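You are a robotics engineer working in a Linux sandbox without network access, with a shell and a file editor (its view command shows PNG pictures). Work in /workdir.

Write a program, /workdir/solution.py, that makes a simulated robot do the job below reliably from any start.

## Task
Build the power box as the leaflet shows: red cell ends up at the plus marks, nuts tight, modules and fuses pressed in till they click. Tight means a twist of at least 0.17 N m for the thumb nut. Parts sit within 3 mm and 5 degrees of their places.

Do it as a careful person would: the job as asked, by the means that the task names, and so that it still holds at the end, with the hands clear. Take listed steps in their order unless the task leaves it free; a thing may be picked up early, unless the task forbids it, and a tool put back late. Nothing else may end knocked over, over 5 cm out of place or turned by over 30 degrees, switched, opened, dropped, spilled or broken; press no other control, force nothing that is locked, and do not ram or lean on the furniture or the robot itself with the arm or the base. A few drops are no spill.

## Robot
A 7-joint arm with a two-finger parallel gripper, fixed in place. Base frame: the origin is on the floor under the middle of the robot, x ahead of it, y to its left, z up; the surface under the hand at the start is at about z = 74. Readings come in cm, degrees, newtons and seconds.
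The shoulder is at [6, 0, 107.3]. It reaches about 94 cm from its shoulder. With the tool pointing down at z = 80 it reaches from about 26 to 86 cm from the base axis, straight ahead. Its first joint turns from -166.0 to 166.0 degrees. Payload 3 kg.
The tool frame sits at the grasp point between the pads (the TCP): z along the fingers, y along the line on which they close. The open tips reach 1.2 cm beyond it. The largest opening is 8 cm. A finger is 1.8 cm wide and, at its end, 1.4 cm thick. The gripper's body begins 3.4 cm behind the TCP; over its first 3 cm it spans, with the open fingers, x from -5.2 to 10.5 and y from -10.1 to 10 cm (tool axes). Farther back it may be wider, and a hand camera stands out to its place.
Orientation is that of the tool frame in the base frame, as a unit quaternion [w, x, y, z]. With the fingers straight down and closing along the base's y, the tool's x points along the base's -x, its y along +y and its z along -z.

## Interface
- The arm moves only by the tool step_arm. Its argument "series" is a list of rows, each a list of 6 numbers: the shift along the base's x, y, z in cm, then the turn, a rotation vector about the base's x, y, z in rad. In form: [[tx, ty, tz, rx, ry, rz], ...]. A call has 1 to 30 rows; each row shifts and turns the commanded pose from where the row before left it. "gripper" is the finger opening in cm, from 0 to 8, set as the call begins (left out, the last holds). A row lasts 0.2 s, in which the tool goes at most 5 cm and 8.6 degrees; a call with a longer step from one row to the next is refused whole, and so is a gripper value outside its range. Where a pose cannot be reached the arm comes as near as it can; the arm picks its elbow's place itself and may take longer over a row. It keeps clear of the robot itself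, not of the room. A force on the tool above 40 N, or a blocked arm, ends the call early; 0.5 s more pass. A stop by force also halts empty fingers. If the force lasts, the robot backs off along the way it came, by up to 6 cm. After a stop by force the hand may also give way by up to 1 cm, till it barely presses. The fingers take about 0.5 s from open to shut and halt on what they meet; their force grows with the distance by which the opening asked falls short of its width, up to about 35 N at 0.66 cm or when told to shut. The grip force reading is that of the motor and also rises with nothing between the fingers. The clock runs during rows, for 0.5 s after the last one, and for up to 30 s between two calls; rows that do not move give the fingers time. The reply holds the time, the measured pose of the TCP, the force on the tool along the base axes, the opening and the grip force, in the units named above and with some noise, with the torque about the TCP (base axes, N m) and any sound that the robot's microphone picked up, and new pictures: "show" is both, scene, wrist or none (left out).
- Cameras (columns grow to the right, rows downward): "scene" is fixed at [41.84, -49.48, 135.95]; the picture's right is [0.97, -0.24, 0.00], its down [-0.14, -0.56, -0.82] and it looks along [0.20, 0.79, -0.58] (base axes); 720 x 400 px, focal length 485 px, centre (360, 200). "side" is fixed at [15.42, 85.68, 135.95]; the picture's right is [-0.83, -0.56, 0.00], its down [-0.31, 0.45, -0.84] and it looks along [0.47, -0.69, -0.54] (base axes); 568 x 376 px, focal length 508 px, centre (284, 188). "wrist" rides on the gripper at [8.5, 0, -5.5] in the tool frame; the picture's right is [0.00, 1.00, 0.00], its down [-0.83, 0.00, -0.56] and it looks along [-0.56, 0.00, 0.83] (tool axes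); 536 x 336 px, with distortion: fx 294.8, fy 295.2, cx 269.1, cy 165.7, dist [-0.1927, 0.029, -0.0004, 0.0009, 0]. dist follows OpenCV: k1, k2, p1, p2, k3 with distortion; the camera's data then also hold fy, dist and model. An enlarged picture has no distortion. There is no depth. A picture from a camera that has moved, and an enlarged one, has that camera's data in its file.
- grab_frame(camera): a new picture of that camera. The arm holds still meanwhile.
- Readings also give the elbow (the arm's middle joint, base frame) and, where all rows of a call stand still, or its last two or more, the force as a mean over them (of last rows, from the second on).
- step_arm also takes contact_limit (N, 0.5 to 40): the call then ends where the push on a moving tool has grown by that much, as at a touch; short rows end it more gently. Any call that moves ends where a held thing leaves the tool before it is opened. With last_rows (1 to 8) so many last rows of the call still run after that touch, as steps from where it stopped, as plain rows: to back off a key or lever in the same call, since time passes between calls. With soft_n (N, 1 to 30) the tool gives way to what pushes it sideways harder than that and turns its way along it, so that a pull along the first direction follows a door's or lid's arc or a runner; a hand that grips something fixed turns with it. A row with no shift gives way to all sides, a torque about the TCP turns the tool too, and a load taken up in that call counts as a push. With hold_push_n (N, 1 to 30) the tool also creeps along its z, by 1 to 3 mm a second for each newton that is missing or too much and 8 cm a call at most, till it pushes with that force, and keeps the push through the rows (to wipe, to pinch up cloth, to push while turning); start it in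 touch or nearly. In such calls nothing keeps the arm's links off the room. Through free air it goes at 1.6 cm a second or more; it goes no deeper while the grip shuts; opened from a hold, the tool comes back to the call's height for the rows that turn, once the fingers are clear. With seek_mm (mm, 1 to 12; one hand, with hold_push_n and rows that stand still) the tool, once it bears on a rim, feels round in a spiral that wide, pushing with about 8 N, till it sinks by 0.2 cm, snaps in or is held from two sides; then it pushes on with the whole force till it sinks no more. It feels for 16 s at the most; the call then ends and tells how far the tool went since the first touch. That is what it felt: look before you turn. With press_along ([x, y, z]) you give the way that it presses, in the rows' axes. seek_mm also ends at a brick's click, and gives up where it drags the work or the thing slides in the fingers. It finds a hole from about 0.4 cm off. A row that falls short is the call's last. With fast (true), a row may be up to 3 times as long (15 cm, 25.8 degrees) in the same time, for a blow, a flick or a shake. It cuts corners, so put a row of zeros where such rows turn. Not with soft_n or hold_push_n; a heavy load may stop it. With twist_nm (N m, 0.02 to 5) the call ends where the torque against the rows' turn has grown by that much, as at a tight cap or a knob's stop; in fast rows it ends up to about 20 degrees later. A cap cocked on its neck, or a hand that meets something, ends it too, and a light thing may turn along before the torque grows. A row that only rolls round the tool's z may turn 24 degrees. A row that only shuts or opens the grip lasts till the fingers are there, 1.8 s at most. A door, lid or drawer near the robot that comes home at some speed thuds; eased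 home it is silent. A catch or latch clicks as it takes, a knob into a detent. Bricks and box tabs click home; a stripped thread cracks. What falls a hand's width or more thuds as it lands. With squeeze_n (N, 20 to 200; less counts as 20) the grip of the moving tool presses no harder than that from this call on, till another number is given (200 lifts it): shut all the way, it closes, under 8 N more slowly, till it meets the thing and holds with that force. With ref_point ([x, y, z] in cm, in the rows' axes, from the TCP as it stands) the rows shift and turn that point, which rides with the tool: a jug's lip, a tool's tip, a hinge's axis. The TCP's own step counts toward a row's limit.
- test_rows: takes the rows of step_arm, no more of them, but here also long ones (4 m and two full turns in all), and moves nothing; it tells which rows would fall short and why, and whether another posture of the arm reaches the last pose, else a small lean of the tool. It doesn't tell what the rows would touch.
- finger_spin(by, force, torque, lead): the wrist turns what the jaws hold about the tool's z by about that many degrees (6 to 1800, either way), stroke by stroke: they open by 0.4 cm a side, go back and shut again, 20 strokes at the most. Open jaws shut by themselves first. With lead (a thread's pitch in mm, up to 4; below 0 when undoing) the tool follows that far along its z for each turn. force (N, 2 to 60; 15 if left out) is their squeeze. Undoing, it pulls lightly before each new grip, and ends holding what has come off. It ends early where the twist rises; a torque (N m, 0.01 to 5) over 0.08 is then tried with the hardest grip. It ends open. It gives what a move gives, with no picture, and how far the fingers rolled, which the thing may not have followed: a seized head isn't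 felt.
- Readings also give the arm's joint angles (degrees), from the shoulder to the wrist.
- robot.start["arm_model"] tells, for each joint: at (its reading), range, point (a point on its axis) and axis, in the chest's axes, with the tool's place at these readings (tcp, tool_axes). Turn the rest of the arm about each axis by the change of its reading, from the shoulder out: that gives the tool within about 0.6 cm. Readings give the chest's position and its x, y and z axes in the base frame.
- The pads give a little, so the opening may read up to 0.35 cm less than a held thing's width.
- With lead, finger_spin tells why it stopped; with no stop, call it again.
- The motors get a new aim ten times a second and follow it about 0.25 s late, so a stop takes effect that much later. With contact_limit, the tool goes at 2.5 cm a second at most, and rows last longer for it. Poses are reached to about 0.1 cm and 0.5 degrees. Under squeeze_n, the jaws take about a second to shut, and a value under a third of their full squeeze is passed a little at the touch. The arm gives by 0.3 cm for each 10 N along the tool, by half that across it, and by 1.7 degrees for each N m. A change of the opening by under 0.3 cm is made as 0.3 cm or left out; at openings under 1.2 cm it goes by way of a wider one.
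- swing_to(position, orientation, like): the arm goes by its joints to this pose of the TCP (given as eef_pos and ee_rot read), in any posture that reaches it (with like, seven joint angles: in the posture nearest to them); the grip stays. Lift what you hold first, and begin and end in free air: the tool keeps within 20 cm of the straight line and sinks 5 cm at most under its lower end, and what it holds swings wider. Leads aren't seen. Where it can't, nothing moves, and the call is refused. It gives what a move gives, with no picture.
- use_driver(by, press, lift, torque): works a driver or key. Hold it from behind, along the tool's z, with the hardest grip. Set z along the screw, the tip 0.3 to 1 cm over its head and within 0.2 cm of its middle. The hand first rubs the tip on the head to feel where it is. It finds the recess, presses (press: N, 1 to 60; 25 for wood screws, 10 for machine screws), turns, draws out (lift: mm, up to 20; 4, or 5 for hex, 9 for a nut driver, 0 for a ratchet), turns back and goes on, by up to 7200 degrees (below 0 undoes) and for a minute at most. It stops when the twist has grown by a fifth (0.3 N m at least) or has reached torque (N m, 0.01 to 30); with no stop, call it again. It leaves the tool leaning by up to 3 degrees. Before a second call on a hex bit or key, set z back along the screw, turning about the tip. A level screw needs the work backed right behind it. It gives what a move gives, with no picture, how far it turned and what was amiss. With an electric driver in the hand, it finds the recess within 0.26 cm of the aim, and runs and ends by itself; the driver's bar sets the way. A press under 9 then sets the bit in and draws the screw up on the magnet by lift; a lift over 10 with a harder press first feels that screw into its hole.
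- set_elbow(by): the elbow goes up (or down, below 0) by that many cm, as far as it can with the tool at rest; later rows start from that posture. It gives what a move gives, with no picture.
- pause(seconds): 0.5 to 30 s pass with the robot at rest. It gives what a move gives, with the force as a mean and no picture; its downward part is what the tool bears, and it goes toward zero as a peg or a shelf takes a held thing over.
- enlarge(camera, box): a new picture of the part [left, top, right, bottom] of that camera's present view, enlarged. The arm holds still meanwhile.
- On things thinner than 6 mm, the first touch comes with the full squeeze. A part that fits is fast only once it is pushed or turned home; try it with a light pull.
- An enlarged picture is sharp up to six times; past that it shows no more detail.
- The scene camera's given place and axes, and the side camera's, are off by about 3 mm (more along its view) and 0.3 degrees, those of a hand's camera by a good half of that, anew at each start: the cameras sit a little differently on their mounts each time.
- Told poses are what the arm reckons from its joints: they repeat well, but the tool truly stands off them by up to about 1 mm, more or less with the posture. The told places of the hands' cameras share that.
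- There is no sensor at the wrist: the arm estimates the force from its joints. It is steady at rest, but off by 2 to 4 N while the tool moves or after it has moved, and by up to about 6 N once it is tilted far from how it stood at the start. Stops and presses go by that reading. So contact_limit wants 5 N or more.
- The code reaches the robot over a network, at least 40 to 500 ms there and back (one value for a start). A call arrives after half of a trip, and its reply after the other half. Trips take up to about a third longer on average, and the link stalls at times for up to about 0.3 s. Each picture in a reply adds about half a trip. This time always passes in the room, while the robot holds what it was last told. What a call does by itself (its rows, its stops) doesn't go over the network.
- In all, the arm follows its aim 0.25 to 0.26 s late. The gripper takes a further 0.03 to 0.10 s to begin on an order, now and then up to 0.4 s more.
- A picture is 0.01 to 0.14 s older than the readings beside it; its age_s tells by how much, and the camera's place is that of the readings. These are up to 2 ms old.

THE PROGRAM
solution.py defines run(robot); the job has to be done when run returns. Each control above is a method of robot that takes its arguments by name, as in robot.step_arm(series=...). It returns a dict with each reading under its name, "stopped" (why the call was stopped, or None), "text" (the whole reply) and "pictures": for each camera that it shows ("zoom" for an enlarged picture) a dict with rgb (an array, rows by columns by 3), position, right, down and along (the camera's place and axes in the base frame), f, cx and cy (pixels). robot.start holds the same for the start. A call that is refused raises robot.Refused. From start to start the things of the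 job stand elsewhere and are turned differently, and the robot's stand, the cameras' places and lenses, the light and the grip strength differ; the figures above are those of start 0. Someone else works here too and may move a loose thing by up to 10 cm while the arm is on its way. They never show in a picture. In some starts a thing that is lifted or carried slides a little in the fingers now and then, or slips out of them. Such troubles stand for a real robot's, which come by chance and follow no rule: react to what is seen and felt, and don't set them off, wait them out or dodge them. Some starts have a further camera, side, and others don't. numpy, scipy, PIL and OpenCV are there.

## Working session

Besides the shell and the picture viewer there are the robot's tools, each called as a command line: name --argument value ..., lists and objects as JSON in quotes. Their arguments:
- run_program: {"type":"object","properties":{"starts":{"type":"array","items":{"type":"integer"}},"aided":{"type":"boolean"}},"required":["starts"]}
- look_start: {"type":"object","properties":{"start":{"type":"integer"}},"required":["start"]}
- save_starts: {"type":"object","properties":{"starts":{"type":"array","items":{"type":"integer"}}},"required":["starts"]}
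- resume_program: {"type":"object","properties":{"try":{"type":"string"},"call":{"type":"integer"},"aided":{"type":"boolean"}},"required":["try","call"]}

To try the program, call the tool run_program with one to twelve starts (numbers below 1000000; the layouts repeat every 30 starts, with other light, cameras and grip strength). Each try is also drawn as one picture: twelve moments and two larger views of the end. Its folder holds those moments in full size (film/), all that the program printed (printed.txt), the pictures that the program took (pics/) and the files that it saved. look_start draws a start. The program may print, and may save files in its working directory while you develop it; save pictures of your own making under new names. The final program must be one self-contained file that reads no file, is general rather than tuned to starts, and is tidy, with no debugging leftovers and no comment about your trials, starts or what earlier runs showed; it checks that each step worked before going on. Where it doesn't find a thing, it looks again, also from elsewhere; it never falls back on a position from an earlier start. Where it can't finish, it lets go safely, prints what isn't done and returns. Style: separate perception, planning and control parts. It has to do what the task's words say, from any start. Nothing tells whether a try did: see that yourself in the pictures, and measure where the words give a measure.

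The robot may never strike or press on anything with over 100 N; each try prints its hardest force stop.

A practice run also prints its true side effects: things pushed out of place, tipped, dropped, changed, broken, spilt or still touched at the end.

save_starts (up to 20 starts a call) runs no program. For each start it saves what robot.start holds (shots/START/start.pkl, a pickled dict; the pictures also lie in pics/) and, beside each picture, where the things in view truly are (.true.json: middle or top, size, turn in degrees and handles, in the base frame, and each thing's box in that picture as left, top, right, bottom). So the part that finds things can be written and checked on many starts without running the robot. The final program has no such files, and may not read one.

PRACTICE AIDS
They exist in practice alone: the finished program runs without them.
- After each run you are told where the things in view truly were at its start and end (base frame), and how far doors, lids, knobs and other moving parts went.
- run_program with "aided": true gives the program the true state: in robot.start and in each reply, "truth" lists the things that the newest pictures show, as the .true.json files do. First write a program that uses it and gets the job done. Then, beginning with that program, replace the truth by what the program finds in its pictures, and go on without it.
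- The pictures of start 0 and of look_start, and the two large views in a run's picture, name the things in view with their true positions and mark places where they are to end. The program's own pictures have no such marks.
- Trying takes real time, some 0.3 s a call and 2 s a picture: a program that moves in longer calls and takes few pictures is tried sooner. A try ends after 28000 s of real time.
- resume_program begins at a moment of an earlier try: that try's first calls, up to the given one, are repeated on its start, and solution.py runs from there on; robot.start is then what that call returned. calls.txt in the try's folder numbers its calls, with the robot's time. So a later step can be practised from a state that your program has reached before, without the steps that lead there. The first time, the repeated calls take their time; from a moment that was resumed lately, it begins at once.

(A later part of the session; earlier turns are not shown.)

```bash
cd /workdir; cat src/10_geometry.py src/20_models.py src/30_vision.py
```

```text
"""Builds the power box: cells, links, clamp plate, thumb nuts, modules, fuses.

Lengths are in cm, angles in degrees, and poses are 4 x 4 matrices in the base frame.
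The file has five parts: geometry, models, perception, planning and control, and the job.
"""
import itertools

import cv2
import numpy as np
from scipy.spatial import ConvexHull, cKDTree
from scipy.spatial.transform import Rotation


# ======================================================================================
# Geometry
# ======================================================================================

X, Y, Z = np.eye(3)
LOG = []


class Trouble(Exception):
    """A step did not work out; the text says what was seen or felt."""


def unit(v):
    return np.asarray(v, float) / np.linalg.norm(v)


def turn(axis, degrees):
    """The pose that turns about an axis through the origin."""
    return pose(rotation=Rotation.from_rotvec(unit(axis) * np.radians(degrees)).as_matrix())


def pose(position=(0, 0, 0), rotation=np.eye(3)):
    m = np.eye(4)
    m[:3, :3], m[:3, 3] = rotation, position
    return m


def shift(x=0.0, y=0.0, z=0.0):
    return pose((x, y, z))


def raised(where, height):
    return shift(z=height) @ where


def inverse(m):
    return pose(-m[:3, :3].T @ m[:3, 3], m[:3, :3].T)


def apply(m, points):
    return np.asarray(points, float) @ m[:3, :3].T + m[:3, 3]


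def nudged(m, step):
    """The pose shifted by step[:3] and turned about its own origin by the vector step[3:]."""
    return pose(m[:3, 3] + step[:3], Rotation.from_rotvec(step[3:]).as_matrix() @ m[:3, :3])


def difference(a, b):
    """The step for which nudged(a, step) is b."""
    return np.r_[b[:3, 3] - a[:3, 3], Rotation.from_matrix(b[:3, :3] @ a[:3, :3].T).as_rotvec()]


def apart(a, b):
    """Distance and angle between two poses."""
    step = difference(a, b)
    return np.linalg.norm(step[:3]), np.degrees(np.linalg.norm(step[3:]))


def between(a, b, length, angle):
    """Poses on the straight way from a to b (without a), at most a length and an angle apart."""
    far, wide = apart(a, b)
    count = int(max(1, np.ceil(far / length), np.ceil(wide / angle)))
    step = difference(a, b)
    return [nudged(a, step * (i + 1) / count) for i in range(count)]


def heading(v):
    return np.degrees(np.arctan2(v[1], v[0]))


def wrapped(degrees):
    return (degrees + 180.0) % 360.0 - 180.0


def angle_between(a, b):
    return np.degrees(np.arccos(np.clip(unit(a) @ unit(b), -1, 1)))


class Solid:
    """A convex body of one colour. A mark is a flat print or the mouth of a hole."""

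    def __init__(self, vertices, colour, mark=False):
        self.vertices, self.colour, self.mark = np.asarray(vertices, float), colour, mark
        self.planes = np.unique(ConvexHull(self.vertices).equations.round(7), axis=0)
        self.low, self.high = self.vertices.min(0), self.vertices.max(0)

    def entry(self, origin, rays):
        """How far along each ray the body begins; infinite where the ray misses it."""
        slope = rays @ self.planes[:, :3].T
        slope[np.abs(slope) < 1e-9] = 1e-9
        reach = -(self.planes[:, :3] @ origin + self.planes[:, 3]) / slope
        near = np.where(slope < 0, reach, -np.inf).max(1)
        far = np.where(slope > 0, reach, np.inf).min(1)
        return np.where((near <= far) & (near > 0), near, np.inf)

    def distance(self, points):
        """A lower bound of each point's distance from the body; negative inside."""
        return (points @ self.planes[:, :3].T + self.planes[:, 3]).max(1)


def block(x, y, z, colour, bevel=0.0, mark=False):
    """A box over three ranges, with bevelled edges."""
    middle = np.mean([x, y, z], axis=1)
    half = np.abs(np.diff([x, y, z], axis=1)).ravel() / 2
    signs = np.array(list(itertools.product((-1, 1), repeat=3)))
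    insets = bevel * (1 - np.eye(3)) if bevel else np.zeros((1, 3))
    return Solid(np.vstack([middle + signs * (half - inset) for inset in insets]), colour, mark)


def drum(radius, z, colour, bevels=(0.0, 0.0), at=(0.0, 0.0), mark=False, sides=32):
    """An upright cylinder over a range of z, with bevelled rims."""
    rings = [(radius, z[0] + bevels[0]), (radius, z[1] - bevels[1])]
    rings += [(radius - bevel, end) for bevel, end in zip(bevels, z) if bevel]
    a = np.arange(sides) * 2 * np.pi / sides
    return Solid(np.vstack([np.c_[at[0] + r * np.cos(a), at[1] + r * np.sin(a), np.full(sides, h)]
                            for r, h in rings]), colour, mark)


def film(level, layer=1):
    """The range of z of a mark on a face; a negative layer lies under the face."""
    return tuple(sorted((level + 0.002 * (layer - np.sign(layer)), level + 0.002 * layer)))


def disc(radius, level, colour, layer=1, at=(0.0, 0.0)):
    return drum(radius, film(level, layer), colour, at=at, mark=True, sides=32 if radius > 1 else 20)


def patch(at, size, level, colour, layer=1):
    x, y = [(c - s / 2, c + s / 2) for c, s in zip(at, size)]
    return block(x, y, film(level, layer), colour, mark=True)


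def span(size):
    return (-size / 2, size / 2)


# ======================================================================================
# Models of the parts and of the hand
# ======================================================================================

# Each colour's look beside a mid-grey table, and the family that it is sorted into.
COLOURS = {
    "table": ((105, 105, 105), "grey"), "grey": ((100, 100, 100), "grey"), "white": ((165, 165, 165), "grey"),
    "paper": ((165, 165, 165), None),
    "yellow": ((185, 145, 15), "yellow"), "dull yellow": ((120, 88, 12), "yellow"),
    "pale yellow": ((145, 130, 80), "yellow"), "well": ((70, 48, 12), None),
    "red": ((160, 35, 28), "red"), "red hole": ((70, 18, 14), None),
    "blue": ((45, 100, 150), "blue"), "navy": ((35, 70, 145), "blue"), "green": ((25, 115, 40), "green"),
    "orange": ((190, 85, 12), "orange"), "copper": ((125, 52, 15), "orange"),
    "black": ((42, 42, 42), "dark"), "black hole": ((14, 14, 14), "dark"), "unknown": (None, None),
}
COLOUR_NAMES = list(COLOURS)
FAMILIES = ["dark", "red", "orange", "yellow", "green", "blue", "grey", None]
VIVID = 6                        # the families before this index stand out from the table

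DECK = 4.45                      # the case's top face over the table
WELL_FLOOR = 1.5
POST_TOP = 11.55
POST_X = (-8.6, -3.0)
WELLS = [(x, y) for x in POST_X for y in (2.3, -2.3)]
MODULE_HOLES = {"usb module": (3.7, 3.0), "lamp module": (9.1, 3.0)}
FUSE_SLOTS = {"yellow fuse": (2.8, -3.5), "green fuse": (6.3, -3.5), "orange fuse": (9.8, -3.5)}
HOLDER_SLOTS = (-4.0, 0.0, 4.0)
HOLDER_TOP, HOLDER_FLOOR = 2.2, 0.4
CELL_LENGTH, LINK_HEIGHT, PLATE_HEIGHT, NUT_HEIGHT = 7.0, 1.3, 1.0, 1.7
MODULE_STEM, MODULE_HEIGHT, FUSE_HEIGHT = 3.0, 4.0, 3.4


def surface_points(solids, spacing):
    """Points spread over the faces and edges of solids, for clearance checks."""
    clouds = []
    for solid in solids:
        for a, b, c in solid.vertices[ConvexHull(solid.vertices).simplices]:
            n = int(np.ceil(2 * max(np.linalg.norm(b - a), np.linalg.norm(c - a)) / spacing))
            i, j = np.nonzero(np.add.outer(np.arange(n + 1), np.arange(n + 1)) <= n)
            clouds.append(a + np.outer(i / n, b - a) + np.outer(j / n, c - a))
    cloud = np.vstack(clouds)
    cloud = cloud[np.argsort(-np.linalg.norm(cloud - cloud.mean(0), axis=1))]
    return cloud[np.unique(np.floor(cloud / spacing), axis=0, return_index=True)[1]]


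def skin_of(solids, spacing):
    """Points over a thing's outside, their normals (as long as their areas are large) and their families."""
    corners = np.vstack([s.vertices for s in solids])
    low, size = corners.min(0), np.ptp(corners, axis=0)
    counts = np.maximum(np.round(size / spacing), 2).astype(int)
    points, normals, families = [], [], []
    for axis, side in itertools.product(range(3), (-1, 1)):
        flat = np.where(np.arange(3) == axis, 1, counts)
        origin = low + size / 2 + side * 1e4 * np.eye(3)[axis]
        rays = low + (np.indices(flat).reshape(3, -1).T + 0.5) * size / flat - origin
        entries = np.array([s.entry(origin, rays) for s in solids])
        for ray, entry, solid in zip(rays, entries.min(0), [solids[i] for i in entries.argmin(0)]):
            if np.isfinite(entry):
                points.append(origin + entry * ray)
                normal = solid.planes[np.argmax(solid.planes @ np.r_[points[-1], 1.0]), :3]
                normals.append(normal * abs(normal[axis]) * np.prod(size / flat) / size[axis])
                families.append(FAMILIES.index(COLOURS[solid.colour][1]))
    return np.array(points, np.float32), np.array(normals, np.float32), np.array(families)


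class Kind:
    """One sort of thing: its shape, the ways it can rest, and how many of them there are.

    'period' is the turn about its own z after which it looks the same; 0 for a round thing.
    """

    def __init__(self, name, solids, period, tilts=(), count=1, spacing=0.25):
        self.name, self.solids, self.period, self.count = name, solids, period, count
        self.body = [s for s in solids if not s.mark]
        self.corners = np.vstack([s.vertices for s in self.body])
        self.middle = (self.corners.min(0) + self.corners.max(0)) / 2
        self.radius = np.linalg.norm(self.corners - self.middle, axis=1).max()
        self.points = surface_points(self.body, spacing)
        self.skin, self.normals, self.families = skin_of(solids, 0.23 * self.radius ** 0.68)
        self.rests = [self.resting(tilt) for tilt in (np.eye(4),) + tuple(tilts)]

    def resting(self, tilt):
        """The tilted thing with its middle over the origin and its lowest point at z = 0."""
        x, y, _ = apply(tilt, self.middle)
        return shift(-x, -y, -apply(tilt, self.corners)[:, 2].min()) @ tilt


def case_solids():
    solids = [block(span(25.0), span(14.0), (0.0, 1.2), "black"),
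              block(span(24.6), span(13.6), (1.2, DECK - 0.002), "dull yellow"),
              patch((0, 0), (24.6, 13.6), DECK - 0.002, "yellow")]
    solids += [disc(1.667, DECK, "well", at=at) for at in WELLS]
    solids += [disc(1.45, DECK, "well", at=at) for at in MODULE_HOLES.values()]
    solids += [patch(at, (1.0, 3.0), DECK, "well") for at in FUSE_SLOTS.values()]
    return solids + [drum(0.33, (DECK, POST_TOP), "unknown", at=(x, 0), sides=12) for x in POST_X]


def cell_solids():
    top = CELL_LENGTH
    return [drum(1.605, (0.0, 5.64), "blue", (0.12, 0.0)), drum(1.605, (5.64, top - 0.14), "red"),
            drum(1.605, (top - 0.14, top), "blue", (0.0, 0.12)), disc(1.3, 0.0, "grey", -1),
            disc(1.48, top, "red"), disc(0.71, top, "grey", 2)]


def link_solids():
    return [block(span(1.82), span(6.6), (0.0, 0.25), "copper", 0.03),
            block(span(1.72), span(2.8), (0.25, LINK_HEIGHT), "black", 0.04),
            disc(0.38, LINK_HEIGHT, "black hole"), disc(0.38, 0.0, "red hole", -1)]


def plate_solids():
    holes = [disc(0.38, level, "red hole", layer, (x, 0))
             for x in (-2.8, 2.8) for level, layer in ((PLATE_HEIGHT, 1), (0.0, -1))]
    return [block(span(9.6), span(3.6), (0.0, PLATE_HEIGHT), "red", 0.04)] + holes


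def nut_solids():
    return [drum(0.72, (0.0, 0.5), "dull yellow"), drum(1.24, (0.5, NUT_HEIGHT), "black", (0.1, 0.1)),
            disc(0.34, NUT_HEIGHT, "black hole"), disc(0.34, 0.0, "black hole", -1)]


def module_solids(colour):
    return [drum(1.4, (0.0, MODULE_STEM), "black", (0.1, 0.0)),
            drum(1.803, (MODULE_STEM, MODULE_HEIGHT), colour, (0.0, 0.12))]


def usb_solids():
    sockets = [patch((0, y), (1.31, 0.55), MODULE_HEIGHT, "black hole") for y in (-0.5, 0.5)]
    tongues = [patch((0, y + 0.086), (1.12, 0.2), MODULE_HEIGHT, "white", 2) for y in (-0.5, 0.5)]
    return module_solids("navy") + sockets + tongues


def lamp_solids():
    rings = ((1.155, "white"), (0.955, "black"), (0.304, "white"))
    return module_solids("black") + [disc(r, MODULE_HEIGHT, c, i + 1) for i, (r, c) in enumerate(rings)]


def fuse_solids(colour):
    blades = [block(span(0.1), (side * 0.36, side * 1.16), (0.0, 1.2), "grey") for side in (-1, 1)]
    return blades + [block(span(0.9), span(2.9), (1.2, FUSE_HEIGHT), colour, 0.06)]


def holder_solids():
    slots = [patch((x, 0), (1.08, 3.09), HOLDER_TOP, "black hole") for x in HOLDER_SLOTS]
    return [block(span(11.6), span(5.0), (0.0, HOLDER_TOP), "black", 0.04)] + slots


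def leaflet_solids():
    """A board that leans back from its lower edge, which runs along x; it faces -y."""
    drawings = [("dull yellow", [(7.7, 1.2), (19.8, 1.2), (19.8, 7.9), (7.7, 7.9)]),
                ("dull yellow", [(-5.4, 3.8), (-4.2, 6.8), (0.3, 7.1), (5.8, 5.8), (5.8, 4.5), (4.0, 1.5)]),
                ("dull yellow", [(-18.2, 21.1), (-16.5, 24.8), (-8.5, 22.9), (-8.5, 21.8), (-10.2, 19.3)]),
                ("pale yellow", [(-20.1, 3.2), (-20.1, 4.8), (-15.0, 7.2), (-9.2, 5.6), (-9.2, 4.4), (-11.5, 0.9)]),
                ("pale yellow", [(7.1, 9.8), (7.1, 12.1), (11.6, 14.3), (16.5, 13.1), (16.5, 12.0), (15.3, 9.8)]),
                ("pale yellow", [(-3.8, 20.9), (-3.2, 22.5), (0.3, 23.1), (4.2, 22.2), (3.9, 20.7), (2.6, 19.3)])]

    def sheet(outline, z, colour, mark):
        return Solid(apply(turn(X, 60.4), [(x, y, level) for x, y in outline for level in z]), colour, mark)

    return ([sheet(list(itertools.product(span(42.0), (0.0, 30.1))), (-0.3, 0.0), "paper", False)]
            + [sheet(outline, film(0.0), colour, True) for colour, outline in drawings])


UPSIDE_DOWN, ON_X_FACE, ON_Y_FACE = turn(X, 180), turn(Y, 90), turn(X, 90)
CASE = Kind("case", case_solids(), 360, spacing=0.4)
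LEAFLET = Kind("leaflet", leaflet_solids(), 360, spacing=1.2)
HOLDER = Kind("fuse holder", holder_solids(), 180, spacing=0.3)
CELL = Kind("cell", cell_solids(), 0, (UPSIDE_DOWN, ON_X_FACE), 4)
LINK = Kind("copper link", link_solids(), 180, (UPSIDE_DOWN, ON_X_FACE), 2)
PLATE = Kind("clamp plate", plate_solids(), 180, (ON_Y_FACE,))
NUT = Kind("thumb nut", nut_solids(), 0, (UPSIDE_DOWN, ON_X_FACE), 2)
USB = Kind("usb module", usb_solids(), 360, (UPSIDE_DOWN, turn(Y, 82)))
LAMP = Kind("lamp module", lamp_solids(), 0, (UPSIDE_DOWN, turn(Y, 82)))
FUSES = [Kind(colour + " fuse", fuse_solids(colour), 180, (UPSIDE_DOWN, ON_X_FACE, ON_Y_FACE))
         for colour in ("yellow", "green", "orange")]
LARGE_KINDS = [CASE, LEAFLET]
KINDS = LARGE_KINDS + [HOLDER, PLATE, CELL, USB, LINK, LAMP, NUT] + FUSES

# The wrist camera's nominal pose in the tool frame.
MOUNT = pose((8.5, 0.0, -5.5), np.c_[Y, -unit((12.5, 0, 8.5)), unit((-8.5, 0, 12.5))])
TIP = 1.17                       # how far the finger tips reach beyond the TCP
PAD_MIDDLE = 0.3


def pad_solids(gap):
    """The finger ends as the wrist camera sees them."""
    solids = []
    for side in (-1, 1):
        inner, back, outer = [side * (gap / 2 + t) for t in (0.0, 0.974, 1.464)]
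        solids += [block(span(1.644), (inner, back), (-0.585, 1.003), "black"),
                   block((0.52, 0.822), (back, outer), (-0.585, 1.003), "white"),
                   Solid([(x, y + side * flare, z) for x in (-0.85, 0.95) for y in (back - 0.15 * side, outer + 0.1 * side)
                          for flare, z in ((0.0, -0.586), (1.3, -2.6))], "unknown")]
    return solids


def finger_solids(gap):
    solids = []
    for side in (-1, 1):
        inner, outer = side * gap / 2, side * (gap / 2 + 1.47)
        end = [(x * w, y, z) for x in (-1, 1) for y in (inner, outer) for w, z in ((0.66, TIP), (0.87, 0.95), (0.9, -0.6))]
        shank = [(x * w, inner + side * t, z) for x in (-1, 1)
                 for w, z, thickness in ((0.95, -0.6, (0.8, 1.6)), (1.05, -2.5, (1.2, 2.7)), (1.05, -3.4, (1.2, 2.7)))
                 for t in thickness]
        solids += [Solid(end, "black"), Solid(shank, "white")]
    return solids


def hand_solids():
    palm = [(x * w, y * 10.2, z) for x in (-1, 1) for y in (-1, 1) for w, z in ((1.6, -3.4), (2.3, -5.7), (3.1, -10.0), (3.1, -12.5))]
    camera = block(span(2.7), span(2.5), (-2.9, 0.05), "black")
    bracket = [(x, y, z + t) for x, z in ((8.6, -7.4), (2.5, -9.6)) for y in (-0.8, 0.8) for t in (-0.6, 0.6)]
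    return [Solid(palm, "white"), block((-5.25, -2.0), span(3.4), (-9.0, -4.65), "black"),
            Solid(apply(MOUNT, camera.vertices), "black"), Solid(bracket, "black"),
            drum(4.6, (-19.0, -11.0), "white", sides=12), block(span(7.0), (-10.0, 10.0), (-15.5, -11.0), "white")]


HAND = hand_solids()


# ======================================================================================
# Perception: pictures, and fitting models to their edges
# ======================================================================================

def features(rgb):
    """Colour shares, which shading leaves alone, and the logarithm of the brightness."""
    total = rgb.sum(-1, keepdims=True) + 24.0
    return np.concatenate([3.0 * (rgb + 8.0) / total, np.log(total)], -1).astype(np.float32)


def colour_steps():
    """For each pair of colours, the weights that read their difference in features as 1."""
    table = np.full((len(COLOURS), len(COLOURS), 4), np.nan, np.float32)
    for (i, (a, _)), (j, (b, _)) in itertools.product(enumerate(COLOURS.values()), repeat=2):
        if a and b:
            change = features(np.array(a, float)) - features(np.array(b, float))
            if np.linalg.norm(change) > 0.2:
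                weights = change * (1, 1, 1, 0.15 if np.linalg.norm(change[:3]) > 0.45 else 1)
                table[i, j] = weights / (weights @ change)
    return table


COLOUR_STEPS = colour_steps()


class View:
    """A picture without distortion, with the pose of its camera (x right, y down, z ahead)."""

    def __init__(self, picture, gap, gain=(1.0, 1.0, 1.0), mounting=np.eye(4)):
        axes = np.c_[picture["right"], picture["down"], picture["along"]]
        self.told = pose(picture["position"], Rotation.from_matrix(axes).as_matrix())
        self.camera = self.told @ mounting
        self.fingers = (pad_solids(gap), self.told @ inverse(MOUNT))
        self.f, self.centre = picture["f"], np.array([picture["cx"], picture["cy"]]) - 0.5
        self.rgb = np.asarray(picture["rgb"], np.float32) * np.float32(gain)
        self.size = np.array(self.rgb.shape[1::-1])
        self.features = features(cv2.GaussianBlur(self.rgb, (0, 0), 0.8))

    @property
    def origin(self):
        return self.camera[:3, 3]

    def project(self, points):
        local = (np.asarray(points, float) - self.origin) @ self.camera[:3, :3]
        return self.f * local[..., :2] / np.maximum(local[..., 2:], 0.5) + self.centre

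    def rays(self, pixels):
        flat = (np.asarray(pixels, float) - self.centre) / self.f
        return np.concatenate([flat, np.ones_like(flat[..., :1])], -1) @ self.camera[:3, :3].T

    def on_level(self, pixels, z):
        rays = self.rays(pixels)
        return self.origin + rays * ((z - self.origin[2]) / np.minimum(rays[..., 2:], -1e-3))

    def scale(self, point):
        """Pixels to the cm at a point."""
        return self.f / max((point - self.origin) @ self.camera[:3, 2], 1.0)

    def shows(self, pixels, border=0.0):
        return ((pixels >= border) & (pixels <= self.size - 1 - border)).all(-1)


def sample(image, pixels):
    return cv2.remap(image, pixels[..., 0].astype(np.float32), pixels[..., 1].astype(np.float32),
                     cv2.INTER_LINEAR, borderMode=cv2.BORDER_REPLICATE)


def trace(view, pixels, bodies):
    """The solid that each pixel shows among (solids, pose) pairs, or None for the table."""
    rays = view.rays(pixels)
    depth, hit = np.full(len(pixels), np.inf), np.full(len(pixels), -1)
    every = []
    for solids, where in bodies:
        origin, local = apply(inverse(where), view.origin), rays @ where[:3, :3]
        for solid in solids:
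            outline = view.project(apply(where, solid.vertices))
            near = np.flatnonzero(((pixels >= outline.min(0)) & (pixels <= outline.max(0))).all(1))
            if len(near):
                entry = solid.entry(origin, local[near])
                nearer = entry < depth[near]
                depth[near[nearer]], hit[near[nearer]] = entry[nearer], len(every)
            every.append(solid)
    return hit, every


def expected_edges(view, solids, where, others, spacing=5.0):
    """Points on a model's visible colour edges, their outward normals and the change of colour."""
    owner, ends, share, normals = [], [], [], []
    for index, solid in enumerate(solids):
        flat = view.project(apply(where, solid.vertices))
        ring = cv2.convexHull(flat.astype(np.float32), returnPoints=False).ravel()
        following = np.roll(ring, -1)
        sides = flat[following] - flat[ring]
        lengths = np.linalg.norm(sides, axis=1) + 1e-9
        total = np.cumsum(lengths)
        along = np.arange(spacing / 2, total[-1], max(spacing, total[-1] / 200))
        side = np.searchsorted(total, along)
        owner.append(np.full(len(side), index))
        ends.append(np.c_[ring[side], following[side]])
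        share.append(1 - (total[side] - along) / lengths[side])
        normals.append(sides[side][:, ::-1] * (1, -1) / lengths[side, None])
    points = np.vstack([s.vertices[e[:, 0]] * (1 - t[:, None]) + s.vertices[e[:, 1]] * t[:, None]
                        for s, e, t in zip(solids, ends, share)])
    owner, normals = np.concatenate(owner), np.vstack(normals)
    pixels = view.project(apply(where, points))
    probes = np.vstack([pixels + normals * step for step in (-0.7, -2.5, 0.7, 3.0)])
    hit, every = trace(view, probes, [(solids, where)] + list(others))
    colours = np.array([COLOUR_NAMES.index(s.colour) for s in every] + [COLOUR_NAMES.index("table")])
    inner, deep, outer, wide = colours[hit].reshape(4, -1)
    keep = ((hit[:len(owner)] == owner) & (inner == deep) & (outer == wide) & view.shows(pixels, 4)
            & np.isfinite(COLOUR_STEPS[inner, outer, 0]))
    source = np.c_[owner, np.vstack(ends), np.concatenate(share)]
    return points[keep], normals[keep], COLOUR_STEPS[inner, outer][keep], source[keep]


def locate_edges(view, pixels, normals, changes, reach):
    """Where the expected change of colour lies along each normal, and whether it was found."""
    steps = np.arange(-np.ceil(reach) - 4, np.ceil(reach) + 5)
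    lines = pixels[:, None] + normals[:, None] * steps[None, :, None]
    aside = normals[:, None, ::-1] * (1.2, -1.2)
    profile = sum(sample(view.features, lines + k * aside) for k in (-1, 0, 1)) / 3
    level = np.einsum("nkc,nc->nk", profile, changes)
    rise = (level[:, :-4] - level[:, 4:])[:, 2:-2] * view.shows(lines[:, 4:-4], 2)
    peak = (rise >= np.roll(rise, 1, 1)) & (rise >= np.roll(rise, -1, 1))
    weight = np.minimum(rise, 0.9) * peak * np.exp(-0.5 * (steps[4:-4] / (0.9 * reach)) ** 2)
    best, rows = weight.argmax(1), np.arange(len(pixels))
    fine = np.arange(-2.75, 3.0, 0.5)
    lines = pixels[:, None] + normals[:, None] * (steps[4:-4][best, None] + fine)[..., None]
    colour = sum(sample(view.rgb, lines + k * aside) for k in (-1, 0, 1)) / 3
    inner, outer = colour[:, :2].mean(1), colour[:, -2:].mean(1)
    contrast = inner - outer
    share = np.einsum("nkc,nc->nk", colour - outer[:, None], contrast) / ((contrast ** 2).sum(1, keepdims=True) + 1e-6)
    offset = steps[4:-4][best] - 3.0 + 0.5 * np.clip(share, -0.1, 1.1).sum(1)
    return offset, (rise[rows, best] > 0.22) & (weight[rows, best] > 0)


class Edges:
    """A model's edge points together with the places where a picture shows them."""

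    def __init__(self, view, solids, where, others, reach):
        points, normals, changes, source = expected_edges(view, solids, where, others)
        self.view, self.expected = view, len(points)
        found, offset = np.zeros(0, bool), np.zeros(0)
        pixels = view.project(apply(where, points))
        if self.expected:
            offset, found = locate_edges(view, pixels, normals, changes, reach)
        self.points, self.normals, self.source = points[found], normals[found], source[found]
        self.seen = (pixels + normals * offset[:, None])[found]

    def misfit(self, where):
        return ((self.view.project(apply(where, self.points)) - self.seen) * self.normals).sum(1)

    def support(self, where, within):
        return np.sum(np.abs(self.misfit(where)) < within) / max(self.expected, 12)


def robust_solve(misfit, start, spread, tolerance, rounds, worth=60.0):
    """Least squares that discounts outliers.

    'spread' is each unknown's prior spread about zero; the misfits count as 'worth' independent ones at most.
    """
    x = np.array(start, float)
    for _ in range(rounds):
        r = misfit(x)
        slopes = np.stack([(misfit(x + 1e-4 * e) - r) / 1e-4 for e in np.eye(len(x))], 1)
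        weights = min(1.0, worth / max(len(r), 1)) / (1 + (r / tolerance) ** 2) ** 2 / max(tolerance, 0.7) ** 2
        normal = slopes.T @ (slopes * weights[:, None]) + np.diag(1 / spread ** 2)
        x -= np.linalg.solve(normal, slopes.T @ (weights * r) + x / spread ** 2)
    return x


def fit(view, solids, guess, freedom, others=(), reach=0.4, axes=np.eye(3), within=0.045):
    """Moves a model onto its edges. 'freedom' holds the prior spreads along and about 'axes'.

    Returns the pose and the share of the expected edges that the picture shows within a distance.
    """
    spread = np.r_[freedom[:3], np.radians(freedom[3:])]

    def moved(x):
        return nudged(guess, np.r_[axes @ x[:3], axes @ x[3:]])

    x, scale = np.zeros(6), view.scale(guess[:3, 3])
    for pixels in np.geomspace(max(reach * scale, 3.0), 3.0, 4):
        edges = Edges(view, solids, moved(x), others, pixels)
        x = robust_solve(lambda v: edges.misfit(moved(v)), x, spread, max(0.45 * pixels, 1.0), 4)
    return moved(x), edges.support(moved(x), max(1.3, within * scale))
```

```bash
cd /workdir; cat src/35_calibration.py src/40_finding.py src/45_scene.py src/47_checks.py
```

```text
def calibrate(pad_views, case_views, case):
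    """How the camera truly sits on the hand, and the case's pose, from all the views together.

    'pad_views' are (view, finger gap) pairs; 'case_views' are (view, other bodies) pairs.
    """
    x = np.zeros(12)
    spread = np.r_[[0.2] * 3, np.radians([0.5] * 3), 1.0, 1.0, 0.5, 1e-4, 1e-4, 0.05]

    def place(v):
        for view, _ in pad_views + case_views:
            view.camera = view.told @ nudged(np.eye(4), v[:6])
        return [view.told @ inverse(MOUNT) for view, _ in pad_views] + [nudged(case, v[6:])] * len(case_views)

    models = [(view, pad_solids(gap), ()) for view, gap in pad_views]
    models += [(view, CASE.solids, others) for view, others in case_views]
    for reach in (14.0, 8.0, 5.0, 3.0, 3.0):
        edges = [Edges(view, solids, where, others, reach) for (view, solids, others), where in zip(models, place(x))]
        x = robust_solve(lambda v: np.concatenate([e.misfit(where) for e, where in zip(edges, place(v))]),
                         x, spread, max(0.45 * reach, 1.0), 4, 600.0)
    support = min(e.support(where, 2.0) for e, where in zip(edges, place(x)))
    return nudged(np.eye(4), x[:6]), nudged(case, x[6:]), support



# ======================================================================================
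# Perception: finding things by their colours and outlines
# ======================================================================================

HUES = {"red": (-25.0, 12.0), "orange": (12.0, 35.0), "yellow": (33.0, 75.0), "green": (75.0, 175.0), "blue": (175.0, 270.0)}


def ramp(values, zero, one):
    return np.clip((values - zero) / (one - zero), 0.0, 1.0)


def white_balance(rgb):
    """The gain that makes the table, which fills most of the picture, mid-grey."""
    pixels = np.asarray(rgb, np.float32).reshape(-1, 3)
    shares = features(pixels)[:, :3]
    plain = np.abs(shares - np.median(shares, 0)).max(1) < 0.08
    return 105.0 / np.median(pixels[plain], 0)


def memberships(rgb, scale):
    """How surely each pixel belongs to each vivid family, from 0 to 1; 'scale' is in pixels to the cm."""
    hue, _, value = cv2.split(cv2.cvtColor(rgb, cv2.COLOR_RGB2HSV))
    hue = np.where(hue > 300.0, hue - 360.0, hue)
    vivid = ramp((value - rgb.min(2)) / (0.2 * value + 9.0), 0.7, 1.3)
    grey = (rgb.mean(2) * (1 - vivid)).astype(np.float32)
    wide = int(9.0 * scale) | 1
    table = cv2.blur(cv2.morphologyEx(cv2.blur(grey, (3, 3)), cv2.MORPH_CLOSE, np.ones((wide, wide), np.uint8)), (wide // 2, wide // 2))
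    dark = (1 - vivid) * ramp(rgb.mean(2) / np.maximum(table, 70.0), 0.77, 0.55)
    tints = [vivid * ramp(hue, low - 3, low + 3) * ramp(hue, high + 3, high - 3) for low, high in HUES.values()]
    return np.stack([dark] + tints, -1).astype(np.float32)


class Evidence:
    """The colours of a picture that the things known so far do not explain."""

    def __init__(self, view, table):
        self.view, self.table = view, table
        scale = view.scale(view.on_level(view.size / 2, table))
        size = np.round(view.size * min(1.0, 9.0 / scale)).astype(int)
        self.shrink = size / view.size
        small = cv2.resize(view.rgb, tuple(size), interpolation=cv2.INTER_AREA)
        self.members = memberships(cv2.GaussianBlur(small, (0, 0), 0.6), scale * self.shrink[0])
        self.masks = {}

    def pixels(self, points):
        return (self.view.project(points) + 0.5) * self.shrink - 0.5

    def explained_by(self, solids, where):
        """How far each pixel is accounted for by one body. Things of many colours account for any."""
        key = (id(solids), where.tobytes())
        if key not in self.masks:
            taken = np.zeros(self.members.shape[:2], np.float32)
            for solid in solids:
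                corners = apply(where, solid.vertices)
                outline = cv2.convexHull(np.clip(self.pixels(corners) * 8, -1e5, 1e5).astype(np.int32))
                mask = np.zeros(taken.shape, np.uint8)
                cv2.fillConvexPoly(mask, outline, 1, shift=3)
                rim = self.view.scale(corners.mean(0)) * self.shrink[0] * (3.0 if solids is LEAFLET.solids else 0.4)
                cv2.polylines(mask, [outline], True, 1, int(np.clip(rim, 2, 60)), shift=3)
                family = FAMILIES.index(COLOURS[solid.colour][1])
                if family < VIVID:
                    taken = np.maximum(taken, mask * np.minimum(3 * self.members[..., family], 1))
                elif solid.colour != "grey":
                    taken = np.maximum(taken, mask)
            self.masks[key] = (taken, solids)
        return self.masks[key][0]

    def discount(self, bodies):
        """Sets what each family gains at each pixel, given the bodies that are known."""
        taken = np.zeros(self.members.shape[:2], np.float32)
        for solids, where in bodies:
            taken = np.maximum(taken, self.explained_by(solids, where))
        self.free = np.pad(1 - taken, 1)
        plain = -0.5 * self.members.max(-1, keepdims=True)
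        gains = np.concatenate([2 * self.members - 1, plain, 0 * plain], -1)
        self.gains = np.pad(gains, ((1, 1), (1, 1), (0, 0))) * self.free[..., None]

    def rate(self, kind, poses):
        """For each pose: the area that matches less that which does not, the area open to view, and the whole."""
        poses = np.asarray(poses, np.float32)
        points = kind.skin @ poses[:, :3, :3].transpose(0, 2, 1) + poses[:, None, :3, 3]
        sight = np.einsum("mi,mij->mj", self.view.origin - points.mean(1), poses[:, :3, :3])
        areas = np.maximum(sight @ kind.normals.T, 0) / np.linalg.norm(sight, axis=1, keepdims=True)
        column, row = np.clip(self.pixels(points) + 1.5, 0, np.array(self.free.shape[::-1]) - 1).astype(int).transpose(2, 0, 1)
        vivid = areas * (kind.families < VIVID)
        return (areas * self.gains[row, column, kind.families]).sum(1), (vivid * self.free[row, column]).sum(1), vivid.sum(1)

    def match(self, kind, where):
        """How well the colours match where the thing is open to view (up to 1), and the share that is."""
        score, open_area, whole = [v[0] for v in self.rate(kind, [where])]
        return score / max(open_area, 0.1 * whole), open_area / whole

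    def clutter(self, kind, where):
        """The share of unexplained colour on a ring round a thing; high on floors, doors and drawings."""
        outline = cv2.convexHull(self.pixels(apply(where, kind.corners)).round().astype(np.int32) + 1)
        outside = np.ones(self.free.shape, np.uint8)
        cv2.fillConvexPoly(outside, outline, 0)
        away = cv2.distanceTransform(outside, cv2.DIST_L2, 3) / (self.view.scale(where[:3, 3]) * self.shrink[0])
        return -2 * self.gains[(away > 0.8) & (away < 2.5), VIVID].mean()

    def anchors(self):
        """The middles of unexplained patches of colour, the widest first: (width, family, pixel)."""
        found = []
        for family in range(VIVID):
            depth = cv2.distanceTransform((self.gains[..., family] > 0.1).astype(np.uint8), cv2.DIST_L2, 5)
            depth = cv2.GaussianBlur(depth, (0, 0), 0.8)
            peaks = (depth >= cv2.dilate(depth, np.ones((9, 9), np.uint8))) & (depth > 1.2)
            for row, column in np.argwhere(peaks):
                pixel = (np.array([column, row]) - 0.5) / self.shrink - 0.5
                spot = self.view.on_level(pixel, self.table + 1.0)
                width = 2 * depth[row, column] / (self.view.scale(spot) * self.shrink[0])
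                if width > (0.25 if FAMILIES[family] == "blue" else 0.7) and spot[0] > 25.0:
                    found.append((width, family, pixel))
        return sorted(found, key=lambda anchor: -anchor[0])

    def unexplained(self, family, pixel):
        column, row = ((pixel + 0.5) * self.shrink + 1.0).astype(int)
        return self.gains[row, column, family] > 0.1

    def guesses(self, kind, rest, level, family, pixel):
        """Poses of a resting thing that put a family of colours on a pixel; one for each likely heading."""
        turning = 360 if abs(rest[2, 2]) < 0.9 else kind.period if kind is not USB else 0
        step = float(np.clip(40.0 / kind.radius, 5.0, 15.0))
        keys, normals = kind.skin[kind.families == family], kind.normals[kind.families == family]
        ray, best = self.view.rays(pixel), []
        for yaw in np.arange(0.0, max(turning, 1.0), step):
            start = shift(z=level) @ turn(Z, yaw) @ rest
            facing = apply(start, keys[normals @ start[:3, :3].T @ ray < 0])
            facing = facing[::max(1, len(facing) // int(12 + 3 * kind.radius if turning else 100))]
            if len(facing):
                poses = np.repeat(start[None], len(facing), 0)
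                poses[:, :3, 3] += self.view.origin + np.outer((facing[:, 2] - self.view.origin[2]) / ray[2], ray) - facing
                scores = self.rate(kind, poses)[0]
                best.append((scores.max(), yaw, poses[scores.argmax()]))
        chosen = []
        for score, yaw, where in sorted(best, key=lambda guess: -guess[0]):
            if score > 0 and len(chosen) < 4 and all(abs(wrapped(yaw - other)) > 50 for other, _ in chosen):
                chosen.append((yaw, where))
        return [self.climb(kind, where, step if turning else 0.0) for _, where in chosen]

    def climb(self, kind, where, angle):
        """Slides and turns a pose to the best match nearby: (score, pose)."""
        moves = np.array(list(itertools.product((0, -1, 1), (0, -1, 1), (0, -1, 1) if angle else (0,))))
        size, middle = 1.0, apply(where, kind.middle)
        for _ in range(12):
            poses = np.repeat(where[None], len(moves), 0)
            poses[:, :3, 3] -= middle
            poses[:, :3] = Rotation.from_euler("z", 0.5 * size * angle * moves[:, 2:], degrees=True).as_matrix() @ poses[:, :3]
            poses[:, :3, 3] += middle + np.c_[moves[:, :2], np.zeros(len(moves))] * size * (0.2 + 0.05 * kind.radius)
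            scores = self.rate(kind, poses)[0]
            where, size = poses[scores.argmax()], size * (0.5 if scores.argmax() == 0 else 1.0)
            middle = apply(where, kind.middle)
            if size < 0.3:
                break
        return scores.max(), where


def blade_evidence(view, where, others):
    """Whether a fuse's bare blades lie where the pose has them: from about -0.4 to 1."""
    sides = [(0.0, side * y, z) for side in (-1, 1) for y in (0.36, 1.16) for z in np.linspace(0.1, 0.9, 7)]
    tips = [(0.0, side * y, 0.0) for side in (-1, 1) for y in np.linspace(0.45, 1.05, 6)]
    across = np.array([Y] * len(sides) + [Z] * len(tips)) * max(0.1, 1.2 / view.scale(where[:3, 3]))
    pixels = view.project(apply(where, [sides + tips + k * across for k in (-3, -1, 1, 3)]))
    hit = trace(view, pixels.reshape(-1, 2), [(FUSES[0].body[-1:], where)] + list(others))[0].reshape(4, -1)
    bare = ((hit < 0) & view.shows(pixels, 3)).all(0)
    a, b, c, d = sample(view.features[..., 3], pixels)
    evidence = np.mean(bare * (np.minimum(np.abs(c - b - (d - a) / 3) / 0.04, 1.4) - 0.4))
    if where[2, 2] < -0.9:
        colours = sample(view.rgb, view.project(apply(where, [tips + x * X for x in (-0.22, -0.08, 0.0, 0.08, 0.22)])))
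        pale = colours.min(-1) > np.maximum(0.5 * colours.max(-1), 45.0)
        striped = pale[1:4].any(0) & ~pale[0] & ~pale[4]
        evidence += np.mean((hit[1, len(sides):] == 0) * np.where(striped, 1.0, -0.4))
    return evidence


def blades_matched(view, where, others):
    """A lying fuse's pose, turned end for end if its blades show on the other side of its body."""
    middle = apply(where, FUSES[0].body[-1].vertices.mean(0))
    other = shift(*middle) @ turn(Z, 180) @ shift(*-middle) @ where
    lying = abs(where[2, 2]) < 0.5
    return other if lying and blade_evidence(view, other, others) > blade_evidence(view, where, others) + 0.25 else where


def sockets_matched(view, where):
    """The USB module's pose, turned about its axis till its sockets match the picture best."""
    grid = np.mgrid[-0.9:0.9:37j, -0.9:0.9:37j].reshape(2, -1).T
    points, shade = np.c_[grid, np.full(len(grid), MODULE_HEIGHT)], np.full(len(grid), 0.5)
    for solid in USB.solids[2:]:
        shade[((grid >= solid.low[:2]) & (grid <= solid.high[:2])).all(1)] = 1.5 if solid.colour == "white" else 0.0
    poses = [where @ turn(Z, yaw) for yaw in range(0, 360, 4)]
    seen = sample(view.rgb.mean(2), view.project([apply(p, points) for p in poses]))
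    return poses[np.argmax(seen @ (shade - shade.mean()))]


# ======================================================================================
# Perception: what is known of the scene
# ======================================================================================

class Part:
    """A thing with its pose. 'seat' is its pose in the case's frame once it is built in."""

    def __init__(self, kind, where):
        self.kind, self.pose, self.seat, self.sharpness = kind, where, None, 0.0

    @property
    def body(self):
        return self.kind.solids, self.pose

    @property
    def middle(self):
        return apply(self.pose, self.kind.middle)

    @property
    def upright(self):
        return self.pose[2, 2] > 0.9

    def surroundings(self, factor):
        """The corners of a box that is larger than the part by a factor."""
        return self.middle + factor * (apply(self.pose, self.kind.corners) - self.middle)


def settled(view, kind, where, others, reach=0.4):
    """A resting thing's pose fitted to its edges, and their support."""
    turning = 8.0 if kind.period or abs(where[2, 2]) < 0.9 else 1e-3
    where, support = fit(view, kind.solids, where, (0.6, 0.6, 1e-3, 1e-3, 1e-3, turning), others, reach, within=0.07)
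    return blades_matched(view, where, others) if kind in FUSES else where, support


class Scene:
    """The things on the table, kept up to date from the pictures.

    'held' is the part in the fingers, and 'hold' is the tool's pose in that part's frame.
    """

    def __init__(self, table):
        self.table, self.parts, self.case = table, [], Part(CASE, np.eye(4))
        self.footprints, self.vanished = [], []
        self.held, self.hold = None, None

    def of(self, kind):
        return [part for part in self.parts if part.kind is kind]

    def built(self):
        return [part for part in self.parts if part.seat is not None]

    def located(self):
        """The things whose places are known; while the case is missing, so are the parts in it."""
        return [part for part in self.parts if part.seat is None or self.case in self.parts]

    def loose(self, kind):
        return [part for part in self.of(kind) if part.seat is None]

    def nearest(self, kind, point, within):
        near = [part for part in self.loose(kind) if np.linalg.norm(part.middle - point) < within]
        return min(near, key=lambda part: np.linalg.norm(part.middle - point), default=None)

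    def missing(self):
        return [kind for kind in KINDS if len(self.of(kind)) < kind.count]

    def on_table(self, spots):
        """Which spots lie between the places where things have been seen to rest."""
        sides = ConvexHull(np.array(self.footprints)).equations
        return (spots @ sides[:, :2].T + sides[:, 2]).max(1) < 2.0

    def forget(self, part):
        self.parts.remove(part)
        self.vanished.append(part.middle)

    def track(self, tool):
        if self.held:
            self.held.pose = tool @ inverse(self.hold)

    def hidden_share(self, part, eye):
        """The share of a part that other things hide from a point."""
        points, hidden = apply(part.pose, part.kind.skin[::5]), False
        for other in self.parts:
            local = inverse(other.pose)
            for solid in other.kind.body if other is not part else ():
                hidden = hidden | (solid.entry(apply(local, eye), (points - eye) @ other.pose[:3, :3]) < 1.0)
        return np.mean(hidden)

    def place_case(self, where):
        self.case.pose = where
        for part in self.built():
            part.pose = where @ part.seat

    def build_in(self, part, place):
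        part.seat, part.pose = place, self.case.pose @ place

    def bodies(self, view, but=None):
        """The bodies that may show in a view, with the fingers."""
        bodies = [view.fingers]
        for part in self.located():
            pixels = view.project(apply(part.pose, part.kind.corners))
            if part is not but and (pixels.max(0) > 0).all() and (pixels.min(0) < view.size).all():
                bodies.append(part.body)
        return bodies

    def bases(self):
        """The things that a part may come to rest on, the highest first."""
        return [part for part in self.built() if part.kind is PLATE] + self.of(CASE) + self.of(HOLDER)

    def grounds(self, kind, rest):
        """The levels on which a thing may rest, each with the thing under it, or None for the table."""
        in_slot = kind in FUSES and rest[2, 2] > 0.9
        tops = {PLATE: PLATE_HEIGHT, CASE: DECK, HOLDER: HOLDER_FLOOR if in_slot else HOLDER_TOP}
        return [(self.table, None)] + [(base.pose[2, 3] + tops[base.kind], base) for base in self.bases() if kind in GRIPS]

    def base_under(self, point):
        for base in self.bases():
            local = apply(inverse(base.pose), point)
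            if (np.abs(local[:2]) < base.kind.corners.max(0)[:2]).all() and local[2] > -0.1:
                return base
        return None

    def has_room_for(self, kind, where):
        """Whether a thing could lie there without being inside a known one."""
        points, base = apply(where, kind.points[::4]), self.base_under(apply(where, kind.middle))
        return all(solid.distance(apply(inverse(part.pose), points)).min() > -0.45 for part in self.located()
                   if part is not base and np.linalg.norm(part.middle - points[0]) < part.kind.radius + 2 * kind.radius
                   for solid in part.kind.body)

    def suspects(self, view, width, family, pixel):
        """The kinds that a patch of colour may belong to. Small things are looked for only once the case is known."""
        spot = view.on_level(pixel, self.table + 1.0)
        large = [kind for kind in LARGE_KINDS if not self.of(kind) and FAMILIES[family] == "yellow"]
        small = [kind for kind in KINDS if kind not in LARGE_KINDS and family in kind.families and width < 2.5 * kind.radius]
        return large + (small if self.of(CASE) and view.scale(spot) > 6.0 and np.linalg.norm(spot[:2]) < 100.0 else [])

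    def identify(self, evidence, width, family, pixel):
        """The thing that best accounts for a patch of colour, or None."""
        view, guesses = evidence.view, []
        for kind in self.suspects(view, width, family, pixel):
            for rest in kind.rests:
                for level, base in self.grounds(kind, rest):
                    if base is None or base in [self.base_under(view.on_level(pixel, level + up)) for up in (0.0, 2.0)]:
                        usual = level < self.table + 1.0 and (kind is CELL or rest is kind.rests[0] or kind in FUSES and rest is kind.rests[2])
                        guesses += [(score, kind, where, usual) for score, where in evidence.guesses(kind, rest, level, family, pixel)
                                    if self.base_under(apply(where, kind.middle)) is base]
        guesses.sort(key=lambda guess: -guess[0] * (1.15 if guess[3] else 1.0))
        others, rated, fits = self.bodies(view), [], 0
        for score, kind, where, usual in guesses[:16]:
            quality, share = evidence.match(kind, where)
            if fits == 7 or rated and score < 0.75 * rated[0][1]:
                break
            if (quality > (0.15 if usual else 0.45) and share > (0.25 if kind in LARGE_KINDS else 0.55 if usual else 0.8)
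                    and evidence.clutter(kind, where) < 0.4 and self.has_room_for(kind, where)):
                if kind is USB and where[2, 2] > 0.9:
                    where = sockets_matched(view, fit(view, USB.body, where, (0.5, 0.5) + (1e-3,) * 4, others)[0])
                fittings = [(part.kind.solids, where @ part.seat) for part in self.built() if kind is CASE]
                where, support = settled(view, kind, where, others + fittings, 0.3 + 0.04 * kind.radius)
                blades = 0.4 * blade_evidence(view, where, others) if kind in FUSES else 0.0
                fits += 1
                if support + blades > (0.3 if kind is LEAFLET else 0.55 if usual else 0.7):
                    rated.append((score / guesses[0][0] + support + blades + 0.15 * usual, score, Part(kind, where)))
                self.log.append((kind.name, where, score, quality, share, support, blades, evidence.clutter(kind, where)))
        return max(rated, key=lambda entry: entry[0])[2] if rated else None

    def refit_case(self, view):
        """Corrects the case's pose from a close view; says whether it is still there."""
        where, support = fit(view, CASE.solids, self.case.pose, (0.15, 0.15, 1e-3, 1e-3, 1e-3, 0.4), self.bodies(view, self.case), 0.3)
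        LOG.append(('case', (where, support)))
        if support > 0.35:
            self.place_case(where)
        return support > 0.25

    def confirm(self, evidence, part):
        """Checks a known thing against a picture and refines its pose. None where too little of it shows."""
        view, others = evidence.view, self.bodies(evidence.view, part)
        evidence.discount(others)
        quality, share = evidence.match(part.kind, part.pose)
        sharpness = view.scale(part.middle) * share
        if share < (0.25 if part.kind in LARGE_KINDS else 0.7) or sharpness < 6.0 and part.kind not in LARGE_KINDS:
            return None
        finer = sharpness > min(0.8 * part.sharpness, 12.0)
        if quality > 0.5 and not finer:
            return True
        where, support = settled(view, part.kind, part.pose, others)
        quality = evidence.match(part.kind, where)[0]
        self.log.append(('confirm ' + part.kind.name, where, 0, quality, share, support, 0, 0))
        if support > (0.3 if part.kind is LEAFLET else 0.5) and quality > 0.0:
            if finer or apart(where, part.pose)[0] > 0.3:
                part.pose, part.sharpness = where, sharpness
            self.footprints += list(apply(where, part.kind.corners[::7])[:, :2]) * (part.kind is not LEAFLET)
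            return True
        return False if finer or quality < 0.0 else None

    def update(self, view, doubted=None):
        """Takes in a picture: drops what is no longer in its place and adds what is new.

        A doubted part is identified afresh; only if that fails is it checked as it was known.
        """
        evidence = Evidence(view, self.table)
        self.log = []
        if doubted:
            self.parts.remove(doubted)
            self.discover(evidence)
            if not any(np.linalg.norm(part.middle - doubted.middle) < 1.8 for part in self.parts):
                self.parts.append(doubted)
        for part in [p for p in self.parts if p.seat is None and p is not self.held]:
            if self.confirm(evidence, part) is False:
                self.forget(part)
            self.place_case(self.case.pose)
        self.discover(evidence)

    def discover(self, evidence):
        """Adds the things that account for the colours which the known ones do not."""
        view, tried = evidence.view, []
        evidence.discount(self.bodies(view))
        for width, family, pixel in evidence.anchors()[:80]:
            spot = view.on_level(pixel, self.table)
            if not evidence.unexplained(family, pixel) or any(f == family and np.linalg.norm(s - spot) < 2.5 for f, s in tried):
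                continue
            tried.append((family, spot))
            part = self.identify(evidence, width, family, pixel)
            if part:
                if part.kind is CASE:
                    self.place_case(part.pose)
                    part, tried = self.case, []
                part.sharpness = view.scale(part.middle) * evidence.match(part.kind, part.pose)[1]
                self.parts.append(part)
                evidence.discount(self.bodies(view))


# ======================================================================================
# Perception: close looks at the work
# ======================================================================================

def plus_wells(views, case):
    """For each post, the well beside it whose mark is the red plus."""
    grid = np.mgrid[-0.4:0.4:5j, -0.4:0.4:5j].reshape(2, -1).T

    def redness(view, x, y):
        pixels = view.project(apply(case, np.c_[grid + (x, y), np.full(len(grid), DECK)]))
        red, green, _ = sample(view.rgb, pixels[None])[0].T
        return np.mean((red - green) / (red + green + 1.0))

    sides = [np.median([redness(view, x, 5.1) - redness(view, x, -5.1) for view in views]) for x in POST_X]
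    return [(x, y) for x, y in WELLS if y * sides[POST_X.index(x)] > 0]


def held_pose(view, kind, expected, tool, others):
    """The pose of a part between the fingers, where it may have slid and turned; and its edges' support."""
    axes, spin = tool[:3, :3], 4.0 if kind is USB else 0.5
    best = fit(view, kind.solids, expected, (0.1, 0.03, 0.04, 0.3, 1.0, spin), others, 0.3, axes)
    LOG.append(('tight', best))
    if best[1] < 0.85:
        guesses = [nudged(tool, np.r_[axes @ (x, 0, z), axes @ (0, np.radians(angle), 0)]) @ inverse(tool) @ expected
                   for x, z, angle in ((0, 0, 0), (0.3, 0.3, 0), (-0.3, 0.3, 0), (0, 0.2, 6), (0, 0.2, -6))]
        slid = max((fit(view, kind.solids, guess, (0.3, 0.03, 0.2, 0.3, 5.0, spin), others, 0.4, axes) for guess in guesses),
                   key=lambda result: result[1])
        LOG.append(('slid', slid))
        if slid[1] > best[1] + 0.1:
            best = slid
    return best


def seated_pose(view, kind, place, heights, others):
    """The pose of a part that is in its place but may stand proud or be turned; and its edges' support."""
    freedom = (0.05, 0.05, 0.5, 0.5, 0.5, 5.0 if kind.period else 1e-3)
    fits = [fit(view, kind.solids, raised(place, height), freedom, others, 0.3) for height in heights]
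    return max(fits, key=lambda result: result[1] - 0.05 * (result[0] - place)[2, 3])
```

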